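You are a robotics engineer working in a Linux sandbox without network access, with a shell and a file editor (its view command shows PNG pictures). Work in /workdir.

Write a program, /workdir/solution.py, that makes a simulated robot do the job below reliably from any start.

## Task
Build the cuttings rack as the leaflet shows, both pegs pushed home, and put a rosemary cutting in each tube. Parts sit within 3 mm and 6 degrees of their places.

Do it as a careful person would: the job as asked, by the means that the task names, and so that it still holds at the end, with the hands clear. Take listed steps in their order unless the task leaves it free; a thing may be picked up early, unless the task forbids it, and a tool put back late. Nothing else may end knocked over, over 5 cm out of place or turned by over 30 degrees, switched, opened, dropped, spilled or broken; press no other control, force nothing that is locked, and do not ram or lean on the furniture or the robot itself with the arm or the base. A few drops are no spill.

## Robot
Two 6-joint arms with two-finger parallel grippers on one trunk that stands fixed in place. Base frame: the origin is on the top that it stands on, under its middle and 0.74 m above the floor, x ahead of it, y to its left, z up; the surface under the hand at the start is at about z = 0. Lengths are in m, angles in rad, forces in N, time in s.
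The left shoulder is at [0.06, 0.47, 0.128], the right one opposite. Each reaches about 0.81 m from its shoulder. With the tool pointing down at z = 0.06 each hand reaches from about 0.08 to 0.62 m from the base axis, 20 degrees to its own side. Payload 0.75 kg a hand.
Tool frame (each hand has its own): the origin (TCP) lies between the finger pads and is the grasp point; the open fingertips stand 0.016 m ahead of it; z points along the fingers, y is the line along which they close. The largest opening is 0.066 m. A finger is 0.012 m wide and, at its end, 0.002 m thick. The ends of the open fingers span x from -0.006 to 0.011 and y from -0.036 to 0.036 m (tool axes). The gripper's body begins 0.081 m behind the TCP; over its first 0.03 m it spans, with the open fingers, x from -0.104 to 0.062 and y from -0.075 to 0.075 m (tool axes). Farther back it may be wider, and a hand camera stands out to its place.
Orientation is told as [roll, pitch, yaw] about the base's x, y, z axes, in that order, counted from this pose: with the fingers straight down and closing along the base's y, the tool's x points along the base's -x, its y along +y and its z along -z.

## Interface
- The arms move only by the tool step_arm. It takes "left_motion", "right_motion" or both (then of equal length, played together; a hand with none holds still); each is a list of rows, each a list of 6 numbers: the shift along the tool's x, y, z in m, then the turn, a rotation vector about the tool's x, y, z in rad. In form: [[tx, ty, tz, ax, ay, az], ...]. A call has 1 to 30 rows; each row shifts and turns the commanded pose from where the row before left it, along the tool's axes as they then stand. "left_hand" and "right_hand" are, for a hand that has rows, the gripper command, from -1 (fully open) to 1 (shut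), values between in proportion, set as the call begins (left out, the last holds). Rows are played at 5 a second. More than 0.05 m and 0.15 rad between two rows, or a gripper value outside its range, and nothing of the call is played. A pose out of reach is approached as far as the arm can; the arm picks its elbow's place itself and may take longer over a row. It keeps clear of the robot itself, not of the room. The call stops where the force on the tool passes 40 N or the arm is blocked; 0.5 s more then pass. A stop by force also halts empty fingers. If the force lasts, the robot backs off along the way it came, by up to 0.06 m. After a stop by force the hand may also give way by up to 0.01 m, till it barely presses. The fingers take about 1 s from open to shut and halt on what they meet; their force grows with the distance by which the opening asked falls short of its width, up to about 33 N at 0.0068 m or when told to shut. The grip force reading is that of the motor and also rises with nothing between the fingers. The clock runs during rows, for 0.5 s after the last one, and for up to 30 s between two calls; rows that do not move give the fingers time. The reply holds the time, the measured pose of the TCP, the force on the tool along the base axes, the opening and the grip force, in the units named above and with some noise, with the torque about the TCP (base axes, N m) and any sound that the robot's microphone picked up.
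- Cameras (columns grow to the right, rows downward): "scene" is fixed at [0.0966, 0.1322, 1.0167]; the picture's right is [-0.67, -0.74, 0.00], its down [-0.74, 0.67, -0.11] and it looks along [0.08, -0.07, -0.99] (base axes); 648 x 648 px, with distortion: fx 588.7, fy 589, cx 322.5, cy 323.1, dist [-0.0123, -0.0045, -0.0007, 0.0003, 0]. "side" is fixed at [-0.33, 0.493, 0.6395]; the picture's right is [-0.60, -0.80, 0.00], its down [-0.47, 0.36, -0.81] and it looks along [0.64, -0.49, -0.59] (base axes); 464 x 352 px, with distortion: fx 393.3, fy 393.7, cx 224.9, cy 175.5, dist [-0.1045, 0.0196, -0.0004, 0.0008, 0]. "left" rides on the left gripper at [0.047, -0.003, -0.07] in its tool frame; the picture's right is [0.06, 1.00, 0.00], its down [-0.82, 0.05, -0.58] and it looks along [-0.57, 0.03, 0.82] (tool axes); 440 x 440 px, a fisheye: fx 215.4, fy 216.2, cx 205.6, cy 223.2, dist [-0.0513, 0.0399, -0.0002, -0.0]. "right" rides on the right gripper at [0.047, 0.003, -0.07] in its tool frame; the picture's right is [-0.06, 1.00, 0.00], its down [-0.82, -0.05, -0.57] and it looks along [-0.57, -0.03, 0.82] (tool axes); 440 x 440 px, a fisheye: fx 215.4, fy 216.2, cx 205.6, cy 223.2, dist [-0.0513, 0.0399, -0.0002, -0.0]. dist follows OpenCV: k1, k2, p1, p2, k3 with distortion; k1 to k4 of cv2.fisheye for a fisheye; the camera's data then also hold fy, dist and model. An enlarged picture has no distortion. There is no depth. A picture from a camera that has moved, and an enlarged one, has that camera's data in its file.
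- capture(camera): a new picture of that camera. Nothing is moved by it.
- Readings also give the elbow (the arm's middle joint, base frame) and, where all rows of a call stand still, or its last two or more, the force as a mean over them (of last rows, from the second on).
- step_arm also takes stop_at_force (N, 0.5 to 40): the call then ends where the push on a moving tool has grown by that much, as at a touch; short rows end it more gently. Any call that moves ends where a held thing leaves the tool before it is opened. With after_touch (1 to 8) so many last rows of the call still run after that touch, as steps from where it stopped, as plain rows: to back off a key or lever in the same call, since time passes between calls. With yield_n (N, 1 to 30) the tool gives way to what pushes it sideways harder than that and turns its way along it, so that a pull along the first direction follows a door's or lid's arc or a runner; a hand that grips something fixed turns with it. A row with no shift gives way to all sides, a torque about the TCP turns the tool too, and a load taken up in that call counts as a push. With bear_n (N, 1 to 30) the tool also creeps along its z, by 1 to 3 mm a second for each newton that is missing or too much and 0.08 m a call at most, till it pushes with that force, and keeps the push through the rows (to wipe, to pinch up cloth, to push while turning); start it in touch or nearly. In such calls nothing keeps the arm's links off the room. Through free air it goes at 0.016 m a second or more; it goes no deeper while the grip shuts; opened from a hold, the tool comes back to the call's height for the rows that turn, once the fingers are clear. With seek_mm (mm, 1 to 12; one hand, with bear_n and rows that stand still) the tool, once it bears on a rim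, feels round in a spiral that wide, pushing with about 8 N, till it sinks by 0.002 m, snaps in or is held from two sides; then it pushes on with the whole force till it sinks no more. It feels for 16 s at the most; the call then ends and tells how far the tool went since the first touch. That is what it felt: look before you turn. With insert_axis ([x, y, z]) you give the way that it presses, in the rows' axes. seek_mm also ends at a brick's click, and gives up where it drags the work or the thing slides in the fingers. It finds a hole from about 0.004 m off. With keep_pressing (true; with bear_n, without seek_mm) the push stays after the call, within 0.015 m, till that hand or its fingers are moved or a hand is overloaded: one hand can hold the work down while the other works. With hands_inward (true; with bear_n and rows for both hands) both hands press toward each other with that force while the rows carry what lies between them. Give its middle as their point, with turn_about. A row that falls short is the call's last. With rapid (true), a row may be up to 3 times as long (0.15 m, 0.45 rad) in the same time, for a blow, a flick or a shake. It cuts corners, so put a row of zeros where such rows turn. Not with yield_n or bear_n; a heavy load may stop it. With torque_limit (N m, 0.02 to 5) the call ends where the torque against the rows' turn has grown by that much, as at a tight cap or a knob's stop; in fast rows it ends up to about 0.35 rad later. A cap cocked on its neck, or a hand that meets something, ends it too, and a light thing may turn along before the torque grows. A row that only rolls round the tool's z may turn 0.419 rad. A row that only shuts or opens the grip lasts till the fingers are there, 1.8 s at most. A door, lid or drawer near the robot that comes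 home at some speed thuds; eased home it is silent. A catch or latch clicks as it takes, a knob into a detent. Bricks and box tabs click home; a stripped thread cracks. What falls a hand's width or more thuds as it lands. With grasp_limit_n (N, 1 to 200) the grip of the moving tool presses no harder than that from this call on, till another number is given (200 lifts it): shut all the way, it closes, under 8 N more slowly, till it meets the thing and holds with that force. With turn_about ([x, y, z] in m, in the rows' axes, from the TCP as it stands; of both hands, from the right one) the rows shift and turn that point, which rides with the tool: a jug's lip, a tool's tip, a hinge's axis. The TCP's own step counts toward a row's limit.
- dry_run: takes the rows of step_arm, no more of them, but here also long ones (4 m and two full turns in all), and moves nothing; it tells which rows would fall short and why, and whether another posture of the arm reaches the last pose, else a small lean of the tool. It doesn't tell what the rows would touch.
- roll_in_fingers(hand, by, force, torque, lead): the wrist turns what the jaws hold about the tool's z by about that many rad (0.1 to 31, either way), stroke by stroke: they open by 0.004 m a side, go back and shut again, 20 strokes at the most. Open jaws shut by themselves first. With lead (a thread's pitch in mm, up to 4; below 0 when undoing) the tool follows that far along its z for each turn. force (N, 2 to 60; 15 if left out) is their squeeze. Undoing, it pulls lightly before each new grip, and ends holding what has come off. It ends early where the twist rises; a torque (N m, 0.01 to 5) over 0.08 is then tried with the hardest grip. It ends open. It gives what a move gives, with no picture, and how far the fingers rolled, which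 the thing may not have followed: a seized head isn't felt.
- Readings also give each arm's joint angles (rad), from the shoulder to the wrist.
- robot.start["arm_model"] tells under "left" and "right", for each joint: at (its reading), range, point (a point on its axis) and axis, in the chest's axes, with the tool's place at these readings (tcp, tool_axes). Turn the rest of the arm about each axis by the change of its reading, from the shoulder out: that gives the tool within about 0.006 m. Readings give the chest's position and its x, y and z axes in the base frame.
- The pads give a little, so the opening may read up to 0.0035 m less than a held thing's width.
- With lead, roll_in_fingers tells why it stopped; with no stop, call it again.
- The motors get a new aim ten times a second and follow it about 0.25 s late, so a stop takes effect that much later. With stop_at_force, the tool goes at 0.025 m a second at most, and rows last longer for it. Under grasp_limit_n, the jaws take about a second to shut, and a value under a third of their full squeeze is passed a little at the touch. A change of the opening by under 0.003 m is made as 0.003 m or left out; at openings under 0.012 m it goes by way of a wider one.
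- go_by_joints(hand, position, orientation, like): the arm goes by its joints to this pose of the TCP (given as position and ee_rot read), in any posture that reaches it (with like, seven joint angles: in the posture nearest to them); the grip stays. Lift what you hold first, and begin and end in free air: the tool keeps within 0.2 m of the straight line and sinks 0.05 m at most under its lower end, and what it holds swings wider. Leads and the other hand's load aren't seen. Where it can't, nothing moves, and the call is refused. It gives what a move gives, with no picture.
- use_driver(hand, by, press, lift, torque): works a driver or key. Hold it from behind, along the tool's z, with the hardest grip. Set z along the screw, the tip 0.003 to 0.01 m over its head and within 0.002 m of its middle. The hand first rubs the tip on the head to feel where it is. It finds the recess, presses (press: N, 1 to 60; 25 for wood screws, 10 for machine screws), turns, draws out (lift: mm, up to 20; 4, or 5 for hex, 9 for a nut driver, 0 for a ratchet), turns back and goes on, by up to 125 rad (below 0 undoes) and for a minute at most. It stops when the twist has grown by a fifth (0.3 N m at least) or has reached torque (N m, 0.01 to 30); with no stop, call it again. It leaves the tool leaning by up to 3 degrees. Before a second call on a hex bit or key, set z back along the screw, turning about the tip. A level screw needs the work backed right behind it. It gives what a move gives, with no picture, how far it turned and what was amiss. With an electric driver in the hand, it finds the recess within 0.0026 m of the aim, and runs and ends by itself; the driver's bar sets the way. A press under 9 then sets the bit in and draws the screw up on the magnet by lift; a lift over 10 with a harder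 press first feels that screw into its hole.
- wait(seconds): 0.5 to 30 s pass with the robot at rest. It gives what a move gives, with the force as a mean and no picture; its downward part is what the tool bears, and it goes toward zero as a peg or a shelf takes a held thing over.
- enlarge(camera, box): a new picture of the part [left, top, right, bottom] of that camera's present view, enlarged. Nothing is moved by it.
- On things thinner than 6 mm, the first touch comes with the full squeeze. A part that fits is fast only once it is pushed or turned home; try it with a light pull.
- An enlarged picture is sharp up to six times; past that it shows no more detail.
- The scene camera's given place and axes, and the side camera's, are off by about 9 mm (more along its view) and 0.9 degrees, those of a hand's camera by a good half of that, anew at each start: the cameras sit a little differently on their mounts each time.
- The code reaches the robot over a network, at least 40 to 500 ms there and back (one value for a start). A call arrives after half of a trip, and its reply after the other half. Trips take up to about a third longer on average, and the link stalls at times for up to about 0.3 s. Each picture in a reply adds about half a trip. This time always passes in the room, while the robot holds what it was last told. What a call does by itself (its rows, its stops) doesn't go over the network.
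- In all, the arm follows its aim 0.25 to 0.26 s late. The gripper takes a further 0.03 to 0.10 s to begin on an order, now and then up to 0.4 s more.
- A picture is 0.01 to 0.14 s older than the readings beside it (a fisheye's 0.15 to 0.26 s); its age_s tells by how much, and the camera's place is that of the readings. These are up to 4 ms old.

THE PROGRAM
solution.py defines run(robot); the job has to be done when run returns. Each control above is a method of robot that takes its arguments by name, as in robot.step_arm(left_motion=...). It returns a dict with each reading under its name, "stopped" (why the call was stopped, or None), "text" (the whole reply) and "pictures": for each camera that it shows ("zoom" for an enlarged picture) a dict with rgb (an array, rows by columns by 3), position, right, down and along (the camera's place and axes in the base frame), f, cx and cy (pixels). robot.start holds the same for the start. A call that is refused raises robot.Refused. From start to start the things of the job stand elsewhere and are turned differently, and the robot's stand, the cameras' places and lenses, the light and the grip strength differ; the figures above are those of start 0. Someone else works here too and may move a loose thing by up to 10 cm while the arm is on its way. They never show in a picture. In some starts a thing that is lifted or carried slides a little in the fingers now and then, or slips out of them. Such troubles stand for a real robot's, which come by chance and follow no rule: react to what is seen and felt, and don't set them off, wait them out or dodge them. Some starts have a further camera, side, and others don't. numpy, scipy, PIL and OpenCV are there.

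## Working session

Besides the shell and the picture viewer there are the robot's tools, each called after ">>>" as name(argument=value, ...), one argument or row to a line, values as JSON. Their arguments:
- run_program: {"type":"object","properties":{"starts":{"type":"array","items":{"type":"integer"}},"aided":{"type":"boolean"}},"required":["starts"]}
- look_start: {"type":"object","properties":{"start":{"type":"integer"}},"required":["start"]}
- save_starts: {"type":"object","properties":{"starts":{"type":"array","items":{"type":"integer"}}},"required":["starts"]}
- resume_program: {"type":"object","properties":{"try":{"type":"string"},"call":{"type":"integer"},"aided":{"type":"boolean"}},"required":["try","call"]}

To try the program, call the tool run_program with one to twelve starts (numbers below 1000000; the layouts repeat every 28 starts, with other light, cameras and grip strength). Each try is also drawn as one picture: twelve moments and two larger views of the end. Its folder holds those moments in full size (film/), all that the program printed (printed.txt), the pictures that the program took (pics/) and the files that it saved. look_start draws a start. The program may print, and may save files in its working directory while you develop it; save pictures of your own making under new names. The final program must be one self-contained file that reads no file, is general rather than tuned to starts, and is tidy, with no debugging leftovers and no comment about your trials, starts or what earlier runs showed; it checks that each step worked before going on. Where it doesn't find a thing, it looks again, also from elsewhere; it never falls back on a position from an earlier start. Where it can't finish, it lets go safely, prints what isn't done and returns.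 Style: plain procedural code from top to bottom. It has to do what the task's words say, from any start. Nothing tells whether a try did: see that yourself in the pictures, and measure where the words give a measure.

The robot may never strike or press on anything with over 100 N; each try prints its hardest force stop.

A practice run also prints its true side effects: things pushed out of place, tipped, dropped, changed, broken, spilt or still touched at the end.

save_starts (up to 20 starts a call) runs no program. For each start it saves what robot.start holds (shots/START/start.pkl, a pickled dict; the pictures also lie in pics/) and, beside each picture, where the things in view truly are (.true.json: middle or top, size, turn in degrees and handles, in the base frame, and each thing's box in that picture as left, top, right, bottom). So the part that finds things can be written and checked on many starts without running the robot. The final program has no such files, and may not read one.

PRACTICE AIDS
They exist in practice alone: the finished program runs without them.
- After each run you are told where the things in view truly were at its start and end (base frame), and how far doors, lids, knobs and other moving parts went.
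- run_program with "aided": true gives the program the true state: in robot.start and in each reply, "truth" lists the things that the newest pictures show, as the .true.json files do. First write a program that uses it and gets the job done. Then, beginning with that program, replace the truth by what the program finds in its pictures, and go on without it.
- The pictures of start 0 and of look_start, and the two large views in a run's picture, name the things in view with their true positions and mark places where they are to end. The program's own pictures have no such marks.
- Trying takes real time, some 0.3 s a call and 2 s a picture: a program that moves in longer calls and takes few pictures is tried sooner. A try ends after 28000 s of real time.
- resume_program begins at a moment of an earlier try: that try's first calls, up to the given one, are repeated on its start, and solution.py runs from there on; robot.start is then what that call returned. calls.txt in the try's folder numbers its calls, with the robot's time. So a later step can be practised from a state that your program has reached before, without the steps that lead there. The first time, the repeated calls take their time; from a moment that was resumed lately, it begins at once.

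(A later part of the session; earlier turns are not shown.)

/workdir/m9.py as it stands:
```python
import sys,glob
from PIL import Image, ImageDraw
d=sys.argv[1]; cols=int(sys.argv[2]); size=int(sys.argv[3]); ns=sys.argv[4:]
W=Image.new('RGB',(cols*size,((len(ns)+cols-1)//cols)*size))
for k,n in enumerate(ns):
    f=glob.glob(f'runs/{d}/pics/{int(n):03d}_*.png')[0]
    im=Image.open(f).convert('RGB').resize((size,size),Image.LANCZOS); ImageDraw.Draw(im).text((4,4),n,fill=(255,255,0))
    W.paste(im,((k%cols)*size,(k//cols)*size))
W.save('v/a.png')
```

```bash
cd /workdir && ls runs/038_start138/pics | grep png | tr '\n' ' ' | sed 's/.png//g'; grep -n wait runs/038_start138/calls.txt
```

```text
000_left 000_right 000_scene 000_side 007_zoom 008_zoom 009_zoom 010_zoom 013_left 016_left 018_left 021_left 023_left 026_left 028_left 031_left 037_right 039_right 042_right 045_right 049_right 052_right 054_right 057_right 061_right 065_right 072_right 074_right 076_right 084_right 086_right 092_right 097_left 100_left 107_left 109_left 111_left 118_left 120_left 126_left 129_left 132_left 139_left 141_left 144_left 149_zoom 150_zoom 152_zoom 153_zoom 158_right 162_right 166_left 168_left 174_left 177_left 179_left 182_left 184_left 190_left 195_right 199_right 205_right 209_right 211_right 217_right 221_right 227_right 229_right 235_right 241_left 244_left 250_left 254_left 262_left 265_left 268_left 275_left 277_left 279_left 285_left 290_left 295_left 297_left 303_left 308_right 312_left 315_left 318_left 325_left 327_left 329_left 334_left 341_left 344_left 346_left 348_left 353_left 356_left 359_left 366_left 368_left 370_left 375_left 381_left 383_left 388_left 394_left 396_left 402_left 406_left 408_left 416_left 422_left 426_left 428_left 430_left 432_left 437_left 440_left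 443_left 449_left 452_left 454_left 459_left 461_left 466_left 468_left 473_left 475_left 478_left 489_left 491_left 499_left 501_left 513_left 515_left 523_left 529_left 532_left 543_left 545_left 556_left 558_left 564_left 570_left 573_left 575_left 577_left 579_left 584_left 587_left 590_left 597_left 599_left 601_left 606_left 608_left 616_left 618_left 626_left 629_left 634_left 636_left 644_left 646_left 654_left 656_left 661_left 663_left 669_left 671_left 676_left 678_left 683_left 688_zoom 689_zoom 690_zoom 691_zoom 694_right 698_right 701_right 704_left 706_left 711_left 713_left 718_left 724_left 728_left 730_left 732_left 734_left 739_left 742_left 745_left 751_left 754_left 756_left 761_left 763_left 765_left 771_left 776_right 779_right 785_right 787_right 789_right 794_right 796_right 801_right 806_right 809_right 815_right 817_right 819_right 824_right 826_right 831_right 834_right 837_right 843_right 845_right 848_right 856_right 858_right 863_right 867_right 871_left 875_right 879_left 120:120 276.3 s wait
632:632 1224.4 s wait
```

View /workdir/runs/038_start138/film.png

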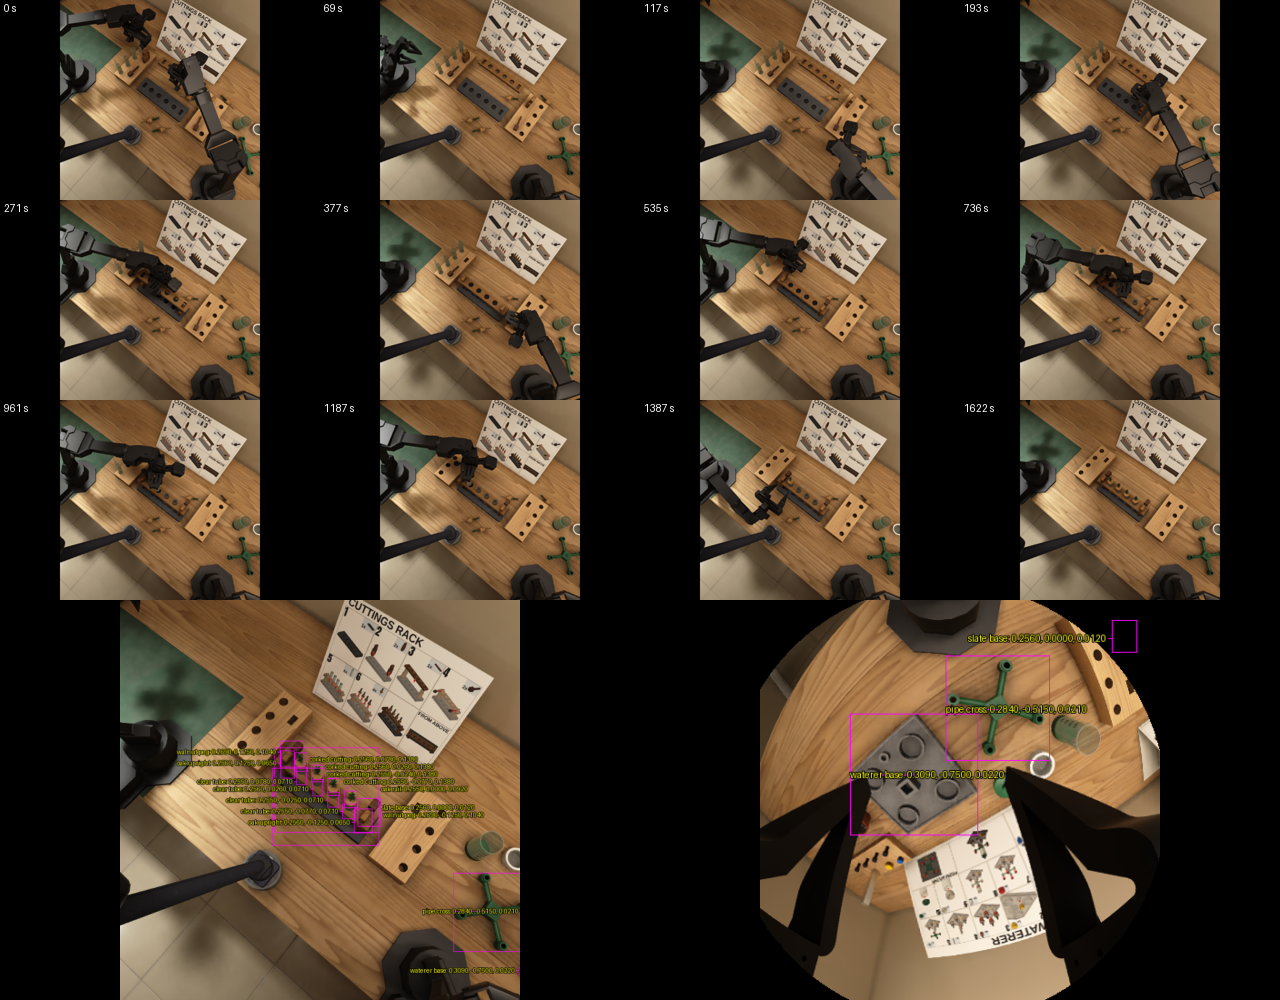

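```bash
cd /workdir && python m9.py 038_start138 5 330 597 599 601 606 608 616 618 626 629 634 636 644 646 654 656 661 663 669 671 676
```

```text
(no output)
```

View /workdir/v/a.png

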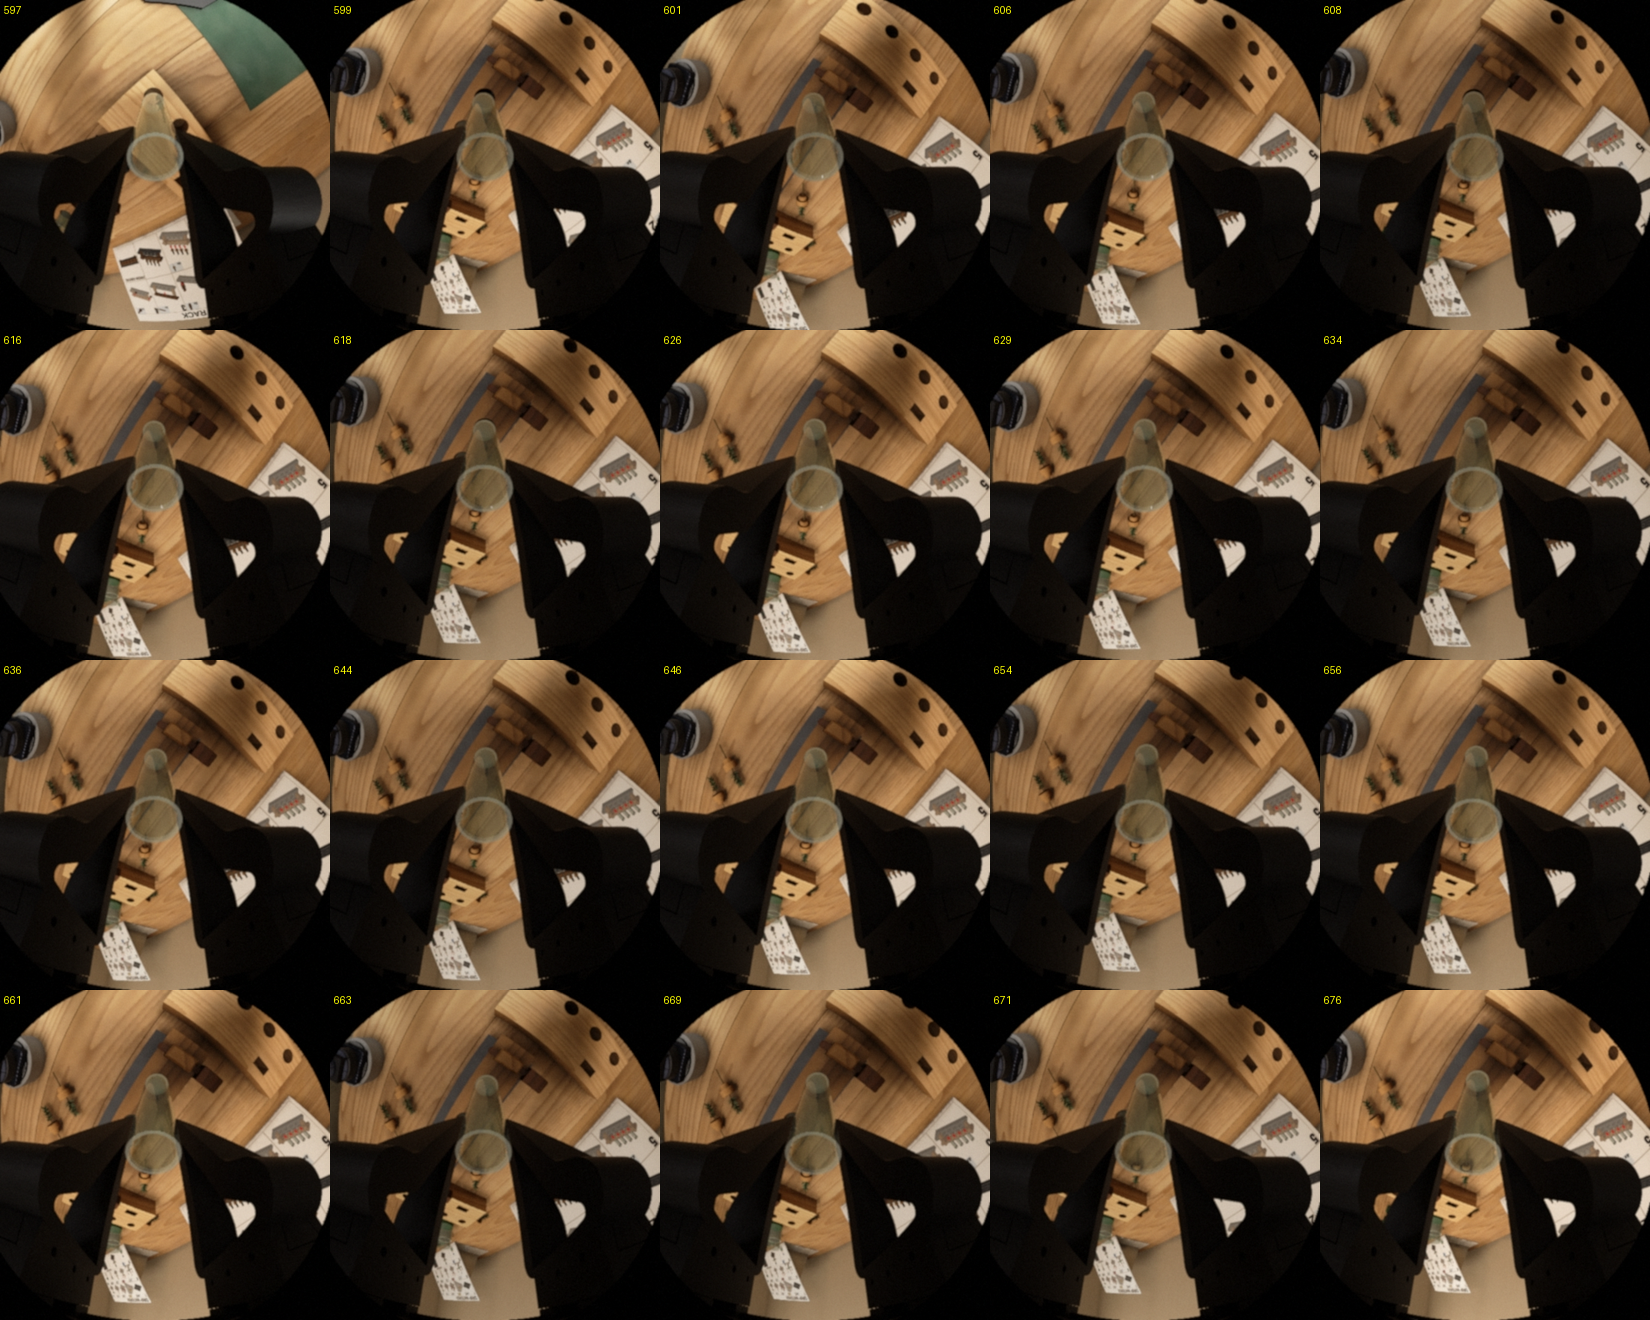

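>>> run_program(
  starts=[141,142,143,144,145,191],
)

```text
start 141: the program ran to its end; ended at 2358 s after 857 calls; force stops 0; side effects: none; picture: runs/039_start141/film.png
truly, at the start (base frame, m): slate base middle [0.275, 0.048, 0.012], turned 98.0 degrees; oak rail middle [0.121, 0.065, 0.008], turned -82.0 degrees; oak upright middle [0.326, 0.265, 0.081], turned -90.0 degrees; walnut peg middle [0.205, 0.269, 0.05], turned -86.0 degrees; clear tube middle [0.176, 0.325, 0.067], turned -90.0 degrees; clear tube middle [0.236, 0.325, 0.067], turned -90.0 degrees; clear tube middle [0.296, 0.325, 0.067], turned -90.0 degrees; clear tube middle [0.356, 0.325, 0.067], turned -90.0 degrees; oak upright middle [0.326, -0.165, 0.091], turned -90.0 degrees; walnut peg middle [0.221, -0.182, 0.06], turned -89.0 degrees; corked cutting middle [0.313, -0.267, 0.014], turned -79.0 degrees; corked cutting middle [0.029, -0.15, 0.015], turned 85.0 degrees; corked cutting middle [0.123, -0.297, 0.015], turned 106.0 degrees; corked cutting middle [0.112, -0.211, 0.015], turned 163.0 degrees; tank strainer middle [0.384, -0.445, 0.016], turned -90.0 degrees; tank lid middle [0.389, -0.535, 0.015], turned -90.0 degrees
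truly, at the end (base frame, m): slate base middle [0.275, 0.048, 0.012], turned 98.0 degrees; oak rail middle [0.089, 0.013, 0.008], turned -81.0 degrees; oak upright middle [0.257, 0.171, 0.065], turned -82.0 degrees; walnut peg middle [0.205, 0.269, 0.05], turned -86.0 degrees; clear tube middle [0.176, 0.325, 0.067], turned -90.0 degrees; clear tube middle [0.236, 0.325, 0.067], turned -90.0 degrees; clear tube middle [0.296, 0.325, 0.067], turned -90.0 degrees; clear tube middle [0.356, 0.325, 0.067], turned -90.0 degrees; oak upright middle [0.294, -0.076, 0.065], turned -81.0 degrees; walnut peg middle [0.221, -0.182, 0.06], turned -89.0 degrees; corked cutting middle [0.313, -0.267, 0.014], turned -79.0 degrees; corked cutting middle [0.029, -0.15, 0.015], turned 85.0 degrees; corked cutting middle [0.123, -0.297, 0.015], turned 106.0 degrees; corked cutting middle [0.112, -0.211, 0.015], turned 163.0 degrees; waterer base middle [0.259, -0.7, 0.022], turned -90.0 degrees; pipe cross middle [0.234, -0.465, 0.021], turned -90.0 degrees
Setback: the rail is not where it was
Setback: no rail can be gripped where it is
Setback: no rail can be gripped where it is
Setback: no rail can be gripped where it is
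Setback: no rail can be gripped where it is
Setback: no rail can be gripped where it is
Setback: no rail can be gripped where it is
Setback: no rail can be gripped where it is
Setback: no rail can be gripped where it is
Setback: no rail can be gripped where it is
Setback: no rail can be gripped where it is
Setback: no rail can be gripped where it is
Setback: no rail can be gripped where it is
Setback: no rail can be gripped where it is
Setback: no rail can be gripped where it is
Setback: no rail can be gripped where it is
Setback: no rail can be gripped where it is
Setback: no rail can be gripped where it is
Setback: no rail can be gripped where it is
Setback: no rail can be gripped where it is
Not done: rail, peg, peg, tube, tube, tube, tube, cutting, cutting, cutting, cutting.

start 142: the program ran to its end; ended at 1214 s after 667 calls; force stops 0; side effects: none; picture: runs/039_start142/film.png
truly, at the start (base frame, m): slate base middle [0.262, 0.131, 0.012], turned -73.0 degrees; oak rail middle [0.401, 0.088, 0.008], turned -93.0 degrees; oak upright middle [0.376, 0.315, 0.081], turned -90.0 degrees; walnut peg middle [0.261, 0.324, 0.05], turned -80.0 degrees; clear tube middle [0.226, 0.375, 0.067], turned -90.0 degrees; clear tube middle [0.286, 0.375, 0.067], turned -90.0 degrees; clear tube middle [0.346, 0.375, 0.067], turned -90.0 degrees; clear tube middle [0.406, 0.375, 0.067], turned -90.0 degrees; oak upright middle [0.376, -0.115, 0.091], turned -90.0 degrees; walnut peg middle [0.296, -0.126, 0.06], turned -79.0 degrees; corked cutting middle [0.065, -0.24, 0.015], turned 157.0 degrees; corked cutting middle [0.26, -0.303, 0.014], turned -178.0 degrees; corked cutting middle [0.485, -0.208, 0.015], turned -170.0 degrees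; corked cutting middle [0.149, -0.198, 0.015], turned 122.0 degrees; water tank middle [0.399, -0.305, 0.05], turned -90.0 degrees; rack leaflet middle [0.611, 0.07, 0.133], turned -89.0 degrees
truly, at the end (base frame, m): slate base middle [0.262, 0.131, 0.012], turned -74.0 degrees; oak rail middle [0.262, 0.131, 0.092], turned -73.0 degrees; oak upright middle [0.298, 0.011, 0.065], turned 106.0 degrees; walnut peg middle [0.214, 0.247, 0.104], turned -73.0 degrees; clear tube middle [0.239, 0.206, 0.071], turned -119.0 degrees; clear tube middle [0.255, 0.157, 0.071], turned -119.0 degrees; clear tube middle [0.27, 0.107, 0.071], turned -134.0 degrees; clear tube middle [0.283, 0.057, 0.071], turned -88.0 degrees; oak upright middle [0.227, 0.251, 0.065], turned 107.0 degrees; walnut peg middle [0.285, 0.008, 0.104], turned -73.0 degrees; corked cutting middle [0.239, 0.206, 0.138], turned 157.0 degrees; corked cutting middle [0.284, 0.056, 0.138], turned -95.0 degrees; corked cutting middle [0.27, 0.106, 0.138], turned 118.0 degrees; corked cutting middle [0.255, 0.156, 0.138], turned 155.0 degrees; waterer base middle [0.309, -0.65, 0.022], turned -90.0 degrees; pipe cross middle [0.284, -0.415, 0.021], turned -90.0 degrees
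The rack is built and planted.

start 143: the program ran to its end; ended at 1368 s after 646 calls; force stops 0; side effects: none; picture: runs/039_start143/film.png
truly, at the start (base frame, m): slate base middle [0.256, 0.05, 0.012], turned -90.0 degrees; oak rail middle [0.377, 0.053, 0.008], turned -102.0 degrees; oak upright middle [0.376, 0.265, 0.081], turned -90.0 degrees; walnut peg middle [0.281, 0.265, 0.05], turned 112.0 degrees; clear tube middle [0.226, 0.325, 0.067], turned -90.0 degrees; clear tube middle [0.286, 0.325, 0.067], turned -90.0 degrees; clear tube middle [0.346, 0.325, 0.067], turned -90.0 degrees; clear tube middle [0.406, 0.325, 0.067], turned -90.0 degrees; oak upright middle [0.376, -0.165, 0.091], turned -90.0 degrees; walnut peg middle [0.292, -0.173, 0.06], turned -105.0 degrees; corked cutting middle [0.32, -0.306, 0.015], turned -117.0 degrees; corked cutting middle [0.136, -0.104, 0.015], turned -11.0 degrees; corked cutting middle [0.503, -0.219, 0.015], turned -175.0 degrees; corked cutting middle [0.211, -0.31, 0.015], turned 99.0 degrees; rack leaflet middle [0.58, 0.108, 0.133], turned -97.0 degrees; water tank middle [0.399, -0.355, 0.05], turned -90.0 degrees
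truly, at the end (base frame, m): slate base middle [0.256, 0.05, 0.012], turned -90.0 degrees; oak rail middle [0.256, 0.05, 0.092], turned -90.0 degrees; oak upright middle [0.257, 0.175, 0.065], turned -90.0 degrees; walnut peg middle [0.243, 0.175, 0.104], turned -90.0 degrees; clear tube middle [0.257, 0.128, 0.071], turned -105.0 degrees; clear tube middle [0.257, 0.076, 0.071], turned -120.0 degrees; clear tube middle [0.257, -0.028, 0.071], turned -141.0 degrees; clear tube middle [0.256, 0.025, 0.071], turned -135.0 degrees; oak upright middle [0.256, -0.075, 0.065], turned -90.0 degrees; walnut peg middle [0.242, -0.075, 0.104], turned -90.0 degrees; corked cutting middle [0.256, 0.025, 0.138], turned -124.0 degrees; corked cutting middle [0.257, 0.129, 0.138], turned -164.0 degrees; corked cutting middle [0.257, -0.027, 0.138], turned 97.0 degrees; corked cutting middle [0.257, 0.076, 0.138], turned -136.0 degrees; waterer base middle [0.309, -0.7, 0.022], turned -90.0 degrees; pipe cross middle [0.284, -0.465, 0.021], turned -90.0 degrees
The rack is built and planted.

start 144: the program ran to its end; ended at 1023 s after 595 calls; force stops 0; side effects: none; picture: runs/039_start144/film.png
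truly, at the start (base frame, m): slate base middle [0.265, 0.118, 0.012], turned -87.0 degrees; oak rail middle [0.371, 0.107, 0.008], turned -92.0 degrees; oak upright middle [0.376, 0.315, 0.081], turned -90.0 degrees; walnut peg middle [0.289, 0.311, 0.05], turned 77.0 degrees; clear tube middle [0.226, 0.375, 0.067], turned -90.0 degrees; clear tube middle [0.286, 0.375, 0.067], turned -90.0 degrees; clear tube middle [0.346, 0.375, 0.067], turned -90.0 degrees; clear tube middle [0.406, 0.375, 0.067], turned -90.0 degrees; oak upright middle [0.376, -0.115, 0.091], turned -90.0 degrees; walnut peg middle [0.24, -0.124, 0.06], turned -85.0 degrees; corked cutting middle [0.134, -0.019, 0.015], turned -54.0 degrees; corked cutting middle [0.152, -0.275, 0.014], turned -53.0 degrees; corked cutting middle [0.071, -0.114, 0.015], turned 102.0 degrees; corked cutting middle [0.484, -0.18, 0.015], turned -143.0 degrees; tank lid middle [0.439, -0.485, 0.015], turned -90.0 degrees; tank strainer middle [0.434, -0.395, 0.016], turned -90.0 degrees
truly, at the end (base frame, m): slate base middle [0.265, 0.118, 0.012], turned -87.0 degrees; oak rail middle [0.265, 0.118, 0.092], turned -87.0 degrees; oak upright middle [0.259, 0.242, 0.065], turned -87.0 degrees; walnut peg middle [0.246, 0.241, 0.104], turned -86.0 degrees; clear tube middle [0.262, 0.196, 0.071], turned -132.0 degrees; clear tube middle [0.265, 0.144, 0.071], turned -132.0 degrees; clear tube middle [0.27, 0.04, 0.071], turned -132.0 degrees; clear tube middle [0.265, 0.093, 0.071], turned -132.0 degrees; oak upright middle [0.271, -0.007, 0.065], turned -87.0 degrees; walnut peg middle [0.258, -0.007, 0.104], turned -87.0 degrees; corked cutting middle [0.264, 0.144, 0.138], turned 101.0 degrees;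 corked cutting middle [0.265, 0.093, 0.138], turned -157.0 degrees; corked cutting middle [0.262, 0.196, 0.138], turned -30.0 degrees; corked cutting middle [0.27, 0.04, 0.138], turned 118.0 degrees; waterer base middle [0.309, -0.65, 0.022], turned -90.0 degrees; pipe cross middle [0.284, -0.415, 0.021], turned -90.0 degrees
The rack is built and planted.

start 145: the program ran to its end; ended at 1321 s after 694 calls; force stops 0; side effects: none; picture: runs/039_start145/film.png
truly, at the start (base frame, m): slate base middle [0.181, 0.007, 0.012], turned 60.0 degrees; oak rail middle [0.433, 0.002, 0.008], turned -93.0 degrees; oak upright middle [0.376, 0.215, 0.081], turned -90.0 degrees; walnut peg middle [0.222, 0.191, 0.05], turned -115.0 degrees; clear tube middle [0.226, 0.275, 0.067], turned -90.0 degrees; clear tube middle [0.286, 0.275, 0.067], turned -90.0 degrees; clear tube middle [0.346, 0.275, 0.067], turned -90.0 degrees; clear tube middle [0.406, 0.275, 0.067], turned -90.0 degrees; oak upright middle [0.376, -0.215, 0.091], turned -90.0 degrees; walnut peg middle [0.268, -0.225, 0.06], turned -83.0 degrees; corked cutting middle [0.298, -0.361, 0.015], turned 107.0 degrees; corked cutting middle [0.08, 0.002, 0.014], turned 147.0 degrees; corked cutting middle [0.081, -0.268, 0.015], turned -152.0 degrees; corked cutting middle [0.475, -0.11, 0.014], turned 151.0 degrees; water tank middle [0.399, -0.405, 0.05], turned -90.0 degrees; rack leaflet middle [0.608, 0.059, 0.133], turned -87.0 degrees
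truly, at the end (base frame, m): slate base middle [0.181, 0.007, 0.012], turned 60.0 degrees; oak rail middle [0.181, 0.007, 0.092], turned -120.0 degrees; oak upright middle [0.243, 0.115, 0.065], turned -120.0 degrees; walnut peg middle [0.256, 0.108, 0.104], turned 61.0 degrees; clear tube middle [0.194, 0.03, 0.071], turned -120.0 degrees; clear tube middle [0.219, 0.075, 0.071], turned -120.0 degrees; clear tube middle [0.168, -0.015, 0.071], turned -132.0 degrees; clear tube middle [0.142, -0.06, 0.071], turned -136.0 degrees; oak upright middle [0.119, -0.101, 0.065], turned 60.0 degrees; walnut peg middle [0.13, -0.108, 0.104], turned 60.0 degrees; corked cutting middle [0.142, -0.059, 0.138], turned 155.0 degrees; corked cutting middle [0.219, 0.074, 0.138], turned -50.0 degrees; corked cutting middle [0.194, 0.031, 0.138], turned -151.0 degrees; corked cutting middle [0.168, -0.015, 0.138], turned -107.0 degrees; pipe cross middle [0.284, -0.515, 0.021], turned -90.0 degrees; waterer base middle [0.309, -0.75, 0.022], turned -90.0 degrees
The rack is built and planted.

start 191: the program ran to its end; ended at 1116 s after 645 calls; force stops 0; side effects: none; picture: runs/039_start191/film.png
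truly, at the start (base frame, m): slate base middle [0.152, 0.198, 0.012], turned -121.0 degrees; oak rail middle [0.362, 0.208, 0.008], turned -83.0 degrees; oak upright middle [0.376, 0.415, 0.081], turned -90.0 degrees; walnut peg middle [0.256, 0.417, 0.05], turned -91.0 degrees; clear tube middle [0.226, 0.475, 0.067], turned -90.0 degrees; clear tube middle [0.286, 0.475, 0.067], turned -90.0 degrees; clear tube middle [0.346, 0.475, 0.067], turned -90.0 degrees; clear tube middle [0.406, 0.475, 0.067], turned -90.0 degrees; oak upright middle [0.376, -0.015, 0.091], turned -90.0 degrees; walnut peg middle [0.236, -0.035, 0.06], turned -91.0 degrees; corked cutting middle [0.266, -0.221, 0.014], turned 82.0 degrees; corked cutting middle [0.54, -0.06, 0.015], turned 76.0 degrees; corked cutting middle [0.17, -0.025, 0.015], turned -22.0 degrees; corked cutting middle [0.153, -0.152, 0.015], turned -138.0 degrees; waterer leaflet middle [0.593, -0.55, 0.133], turned -90.0 degrees; tank lid middle [0.439, -0.385, 0.015], turned -90.0 degrees
truly, at the end (base frame, m): slate base middle [0.154, 0.197, 0.012], turned -122.0 degrees; oak rail middle [0.154, 0.197, 0.092], turned -122.0 degrees; oak upright middle [0.088, 0.091, 0.065], turned -122.0 degrees; walnut peg middle [0.209, 0.31, 0.104], turned -122.0 degrees; clear tube middle [0.195, 0.263, 0.071], turned 178.0 degrees; clear tube middle [0.168, 0.219, 0.071], turned -167.0 degrees; clear tube middle [0.112, 0.131, 0.071], turned 172.0 degrees; clear tube middle [0.14, 0.176, 0.071], turned -167.0 degrees; oak upright middle [0.22, 0.303, 0.065], turned 58.0 degrees; walnut peg middle [0.076, 0.098, 0.104], turned -122.0 degrees; corked cutting middle [0.141, 0.176, 0.138], turned 166.0 degrees; corked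 cutting middle [0.113, 0.131, 0.138], turned 96.0 degrees; corked cutting middle [0.168, 0.219, 0.138], turned 180.0 degrees; corked cutting middle [0.195, 0.263, 0.138], turned -52.0 degrees; potted herb middle [0.224, -0.725, 0.042], turned -90.0 degrees; waterer base middle [0.309, -0.55, 0.022], turned -90.0 degrees
The rack is built and planted.
```

```bash
cd /workdir; ls runs/039_start141/pics | grep png | tr '\n' ' ' | sed 's/.png//g' | cut -c1-1200; grep -n wait runs/039_start141/calls.txt | head -4
```

```text
000_left 000_right 000_scene 000_side 006_zoom 007_zoom 008_zoom 010_zoom 013_left 016_left 018_left 021_left 024_left 027_left 029_left 032_left 037_right 039_right 042_right 045_right 049_right 052_right 054_right 057_right 061_right 065_right 072_right 074_right 076_right 083_right 085_right 091_right 096_left 099_left 106_left 108_left 111_left 117_left 120_left 125_left 129_left 132_left 136_zoom 137_zoom 138_zoom 139_zoom 143_left 146_left 151_right 156_left 159_left 163_left 168_right 171_right 174_right 180_left 186_right 190_left 195_right 198_zoom 199_zoom 200_zoom 201_zoom 205_right 209_left 214_right 218_left 223_right 226_right 229_right 232_right 237_left 240_zoom 241_zoom 242_zoom 243_zoom 247_left 250_left 254_right 257_right 262_left 266_left 272_right 276_left 280_right 284_zoom 285_zoom 286_zoom 287_zoom 290_right 293_right 298_left 302_right 306_left 312_right 315_right 318_right 322_left 326_zoom 327_zoom 328_zoom 329_zoom 332_left 336_left 339_left 342_left 346_left 349_left 353_right 357_left 360_left 365_right 368_zoom 369_zoom 370_zoom 371_zoom 374_left 377_left 381_right 386_left 390_right 393_right 397_left 402_right 405_right 409_left 412_zoom 413_zoom 4
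108:108 256.2 s wait
162:162 439.6 s wait
200:200 550.0 s wait
240:240 667.0 s wait
```

View /workdir/runs/039_start141/film.png

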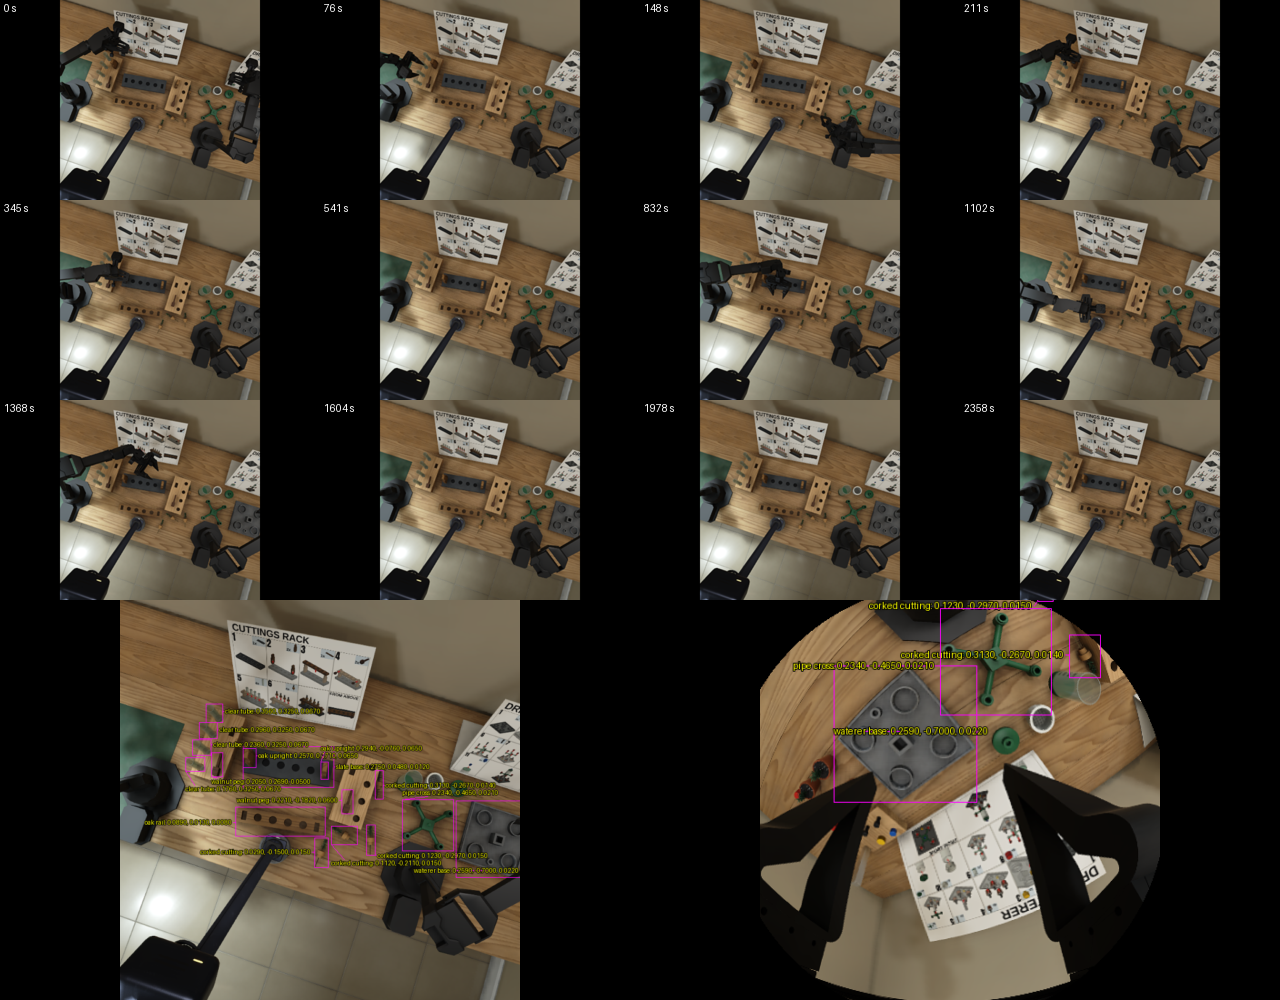

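```bash
cd /workdir && wc -l src/*; cat src/p7*.py
```

```text
   153 src/p1_geometry.py
   152 src/p2_shapes.py
   200 src/p3_pictures.py
   188 src/p4_motion.py
    46 src/p5_looking.py
   308 src/p6_finding.py
   134 src/p7_calibrating.py
   228 src/p8_planning.py
   392 src/p9_handling.py
   219 src/pz_main.py
  2020 total
# ---------------------------------------------------------------- calibrating

def camera_slope(arm, q):
    """How the tool's pose, in its own frame, changes with each of the arm's errors."""
    back = inv(tool_pose(arm, q))
    changes = [back @ tool_pose(arm, q, arm.errors + change) for change in 1e-4 * np.eye(18)]
    return np.array([[*T[:3, 3], *rotvec(T[:3, :3])] for T in changes]).T / 1e-4


POSE_NOISE = np.diag([0.0004] * 3 + [0.0012] * 3) ** 2


def calibration_postures(job, arm, count, rng):
    """Postures that look at the base from above and that together tell the most about the arm's errors."""
    options = []
    for _ in range(3000):
        swing, lean, roll = rng.uniform([-0.3, -0.1, -np.pi], [1.9, 1.1, np.pi])
        turn = rz(arm.side * swing) @ ry(-lean) @ DOWN @ rz(roll)
        target = job.base.pose[:3, 3] + [rng.uniform(0, 0.08), -arm.side * rng.uniform(0, 0.2), 0]
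        T = pose(turn, target - turn @ [-0.1, 0, 1] * rng.uniform(0.2, 0.34))
        q = joints_for(arm, T)
        if q is not None and strain(q) < 0.8 and T[2, 3] > 0.2 and len(options) < 80:
            _, known, _ = gaps(job, arm_balls(arm, q, WIDEST))
            if known.min() > 0.029 and T[0, 3] < 0.4:
                options.append((q, camera_slope(arm, q)))
    spread, chosen = np.diag(ARM_ERRORS ** 2), []
    for _ in range(min(count, len(options))):
        gains = [np.linalg.slogdet(J @ spread @ J.T + POSE_NOISE)[1] for _, J in options]
        q, J = options.pop(int(np.argmax(gains)))
        spread = spread - spread @ J.T @ np.linalg.solve(J @ spread @ J.T + POSE_NOISE, J @ spread)
        chosen.append(q)
    ordered = [arm.q]
    while chosen:
        ordered.append(chosen.pop(int(np.argmin([path_length(arm, ordered[-1], q) for q in chosen]))))
    return ordered[1:]


def fit_mount(arm, pics):
    """Finds where the camera sits on the hand, from how it sees the fingertips."""
    shape, spread = fingertip_shape(pics[0].opening), doubt(0.0045, 0.0045, 0.007, 0.007)
    views = [(Record(**{**vars(pic), "blinds": []}), shape, []) for pic in pics]

    def place(x):
        return [(arm.mount @ small(x * spread), np.eye(4))] * len(views)

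    fit = polish(views, place, search(views, place, np.zeros(6)))
    arm.mount = place(fit.x)[0][0]
    return fit.support


def learn_from(job, arm, pic):
    """One Kalman step on the arm's errors, from where a picture shows the big parts. Tells whether it fitted."""
    J, tool = camera_slope(arm, pic.q), tool_pose(arm, pic.q)
    root = np.linalg.cholesky(J @ arm.spread @ J.T + POSE_NOISE)
    things = [(part.shape, part.pose) for part in standing(job) if part.kind in PLATES]
    others = solids(job)
    views = [(seat(arm, pic), shape, [other for other in others if other[1] is not T]) for shape, T in things]

    def place(x):
        camera = tool @ small(root @ x) @ arm.mount
        return [(camera, T) for _, T in things]

    fit = polish(views, place, search(views, place, search(views, place, np.zeros(6)), 600))
    DEBUG('learn', fit.support, fit.count, fit.x)
    if fit.support < 0.5 or fit.count < 80 or norm(fit.x) > 7:
        return False
    gain = arm.spread @ J.T @ np.linalg.inv(root).T
    arm.errors = arm.errors + gain @ fit.x
    arm.spread = arm.spread - gain @ (np.eye(6) - fit.covariance) @ gain.T
    return True


def calibrate(job, arm):
    """Looks at the table from several postures and fits the arm's errors. Gives the pictures."""
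    pics, rng = [], np.random.default_rng(0)
    for _ in range(3):
        for q in calibration_postures(job, arm, 8, rng):
            travel(job, arm, q)
            pics.append(hand_picture(job, arm))
        fit_mount(arm, pics)
        for _ in range(2):
            arm.spread = np.diag(ARM_ERRORS ** 2)
            good = [pic for pic in pics if learn_from(job, arm, pic)]
        if len(good) >= 6:
            return [seat(arm, pic) for pic in good]
    raise Setback(f"the {arm.name} hand's pictures do not match the table")


def free_depth(job, pic):
    """For each pixel, how far the view is known to be free: to the bare table, to a known part or not at all."""
    light, (red, blue) = pic.rgb.max(2), np.moveaxis(chroma(pic), 2, 0)
    wood = (red > -0.1) & (blue < 0.14) & (light > 0.25 * np.percentile(light, 75))
    patch = np.ones((pic.rgb.shape[0] // 130 * 2 + 1,) * 2, np.uint8)
    depth = cv2.morphologyEx(9 * wood.astype(np.float32), cv2.MORPH_OPEN, patch)
    parts = [apply(inv(pic.camera) @ T, shape.corners) for shape, T in solids(job)]
    covers = [(norm(X).max() + GRID_STEP, X) for X in parts if X[:, 2].min() > 0.02]
    covers.sort(key=lambda cover: -cover[0])
    for far, X in covers + [(0.0, apply(T, shape.corners)) for shape, T in pic.blinds]:
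        cv2.fillConvexPoly(depth, cv2.convexHull(to_pixel(pic, X).round().astype(np.int32)), far)
    return cv2.erode(cv2.morphologyEx(depth, cv2.MORPH_CLOSE, patch), np.ones((3, 3), np.uint8))


def map_clutter(job, pics):
    """Distances to whatever else stands on the table: all room that the pictures so far do not show to be free."""
    points = GRID_LOW + GRID_STEP * np.moveaxis(np.indices(GRID_SIZE), 0, -1).reshape(-1, 3)
    for pic in pics:
        pixels = project(pic, points)
        seen = in_picture(pic, pixels)
        free = free_depth(job, pic)[tuple(pixels[seen].round().astype(int).T[::-1])]
        job.votes[seen] += (norm(points[seen] - pic.camera[:3, 3]) < free) * (1 if pic.blinds else 2)
    filled = np.logical_and.accumulate(job.votes.reshape(GRID_SIZE) < 2, 2)
    within, beyond = distance_transform_edt(filled) - 0.5, distance_transform_edt(~filled) - 0.5
    job.clutter = GRID_STEP * np.where(filled, -within, beyond)


def face_the_lettering(job, pics):
    """Turns the base's frame so that its lettered side, from which the leaflet shows the pegs going in, is at -y."""
    contrast = {-1: [], 1: []}
    for pic in pics:
        eye = apply(inv(job.base.pose), pic.camera[:3, 3])
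        side = int(np.sign(eye[1]))
        face = np.array([(x, 0.045 * side, z) for x in np.arange(-0.07, 0.07, 0.001)
                         for z in np.arange(0.007, 0.018, 0.002)])
        points = apply(job.base.pose, face)
        seen = in_sight(pic, points, solids(job, [job.base]))
        if seen.mean() > 0.6 and side * unit(eye - face.mean(0))[1] > 0.3:
            light = sample(pic.rgb.mean(2, dtype=np.float32), project(pic, points[seen])[None]) + 10
            contrast[side].append(np.percentile(light, 92) / np.percentile(light, 25))
    DEBUG('letters', contrast)
    near, far = (np.median(contrast[side] + [1.35]) for side in (-1, 1))
    if far > near:
        job.base.pose = job.base.pose @ pose(rz(np.pi))
```

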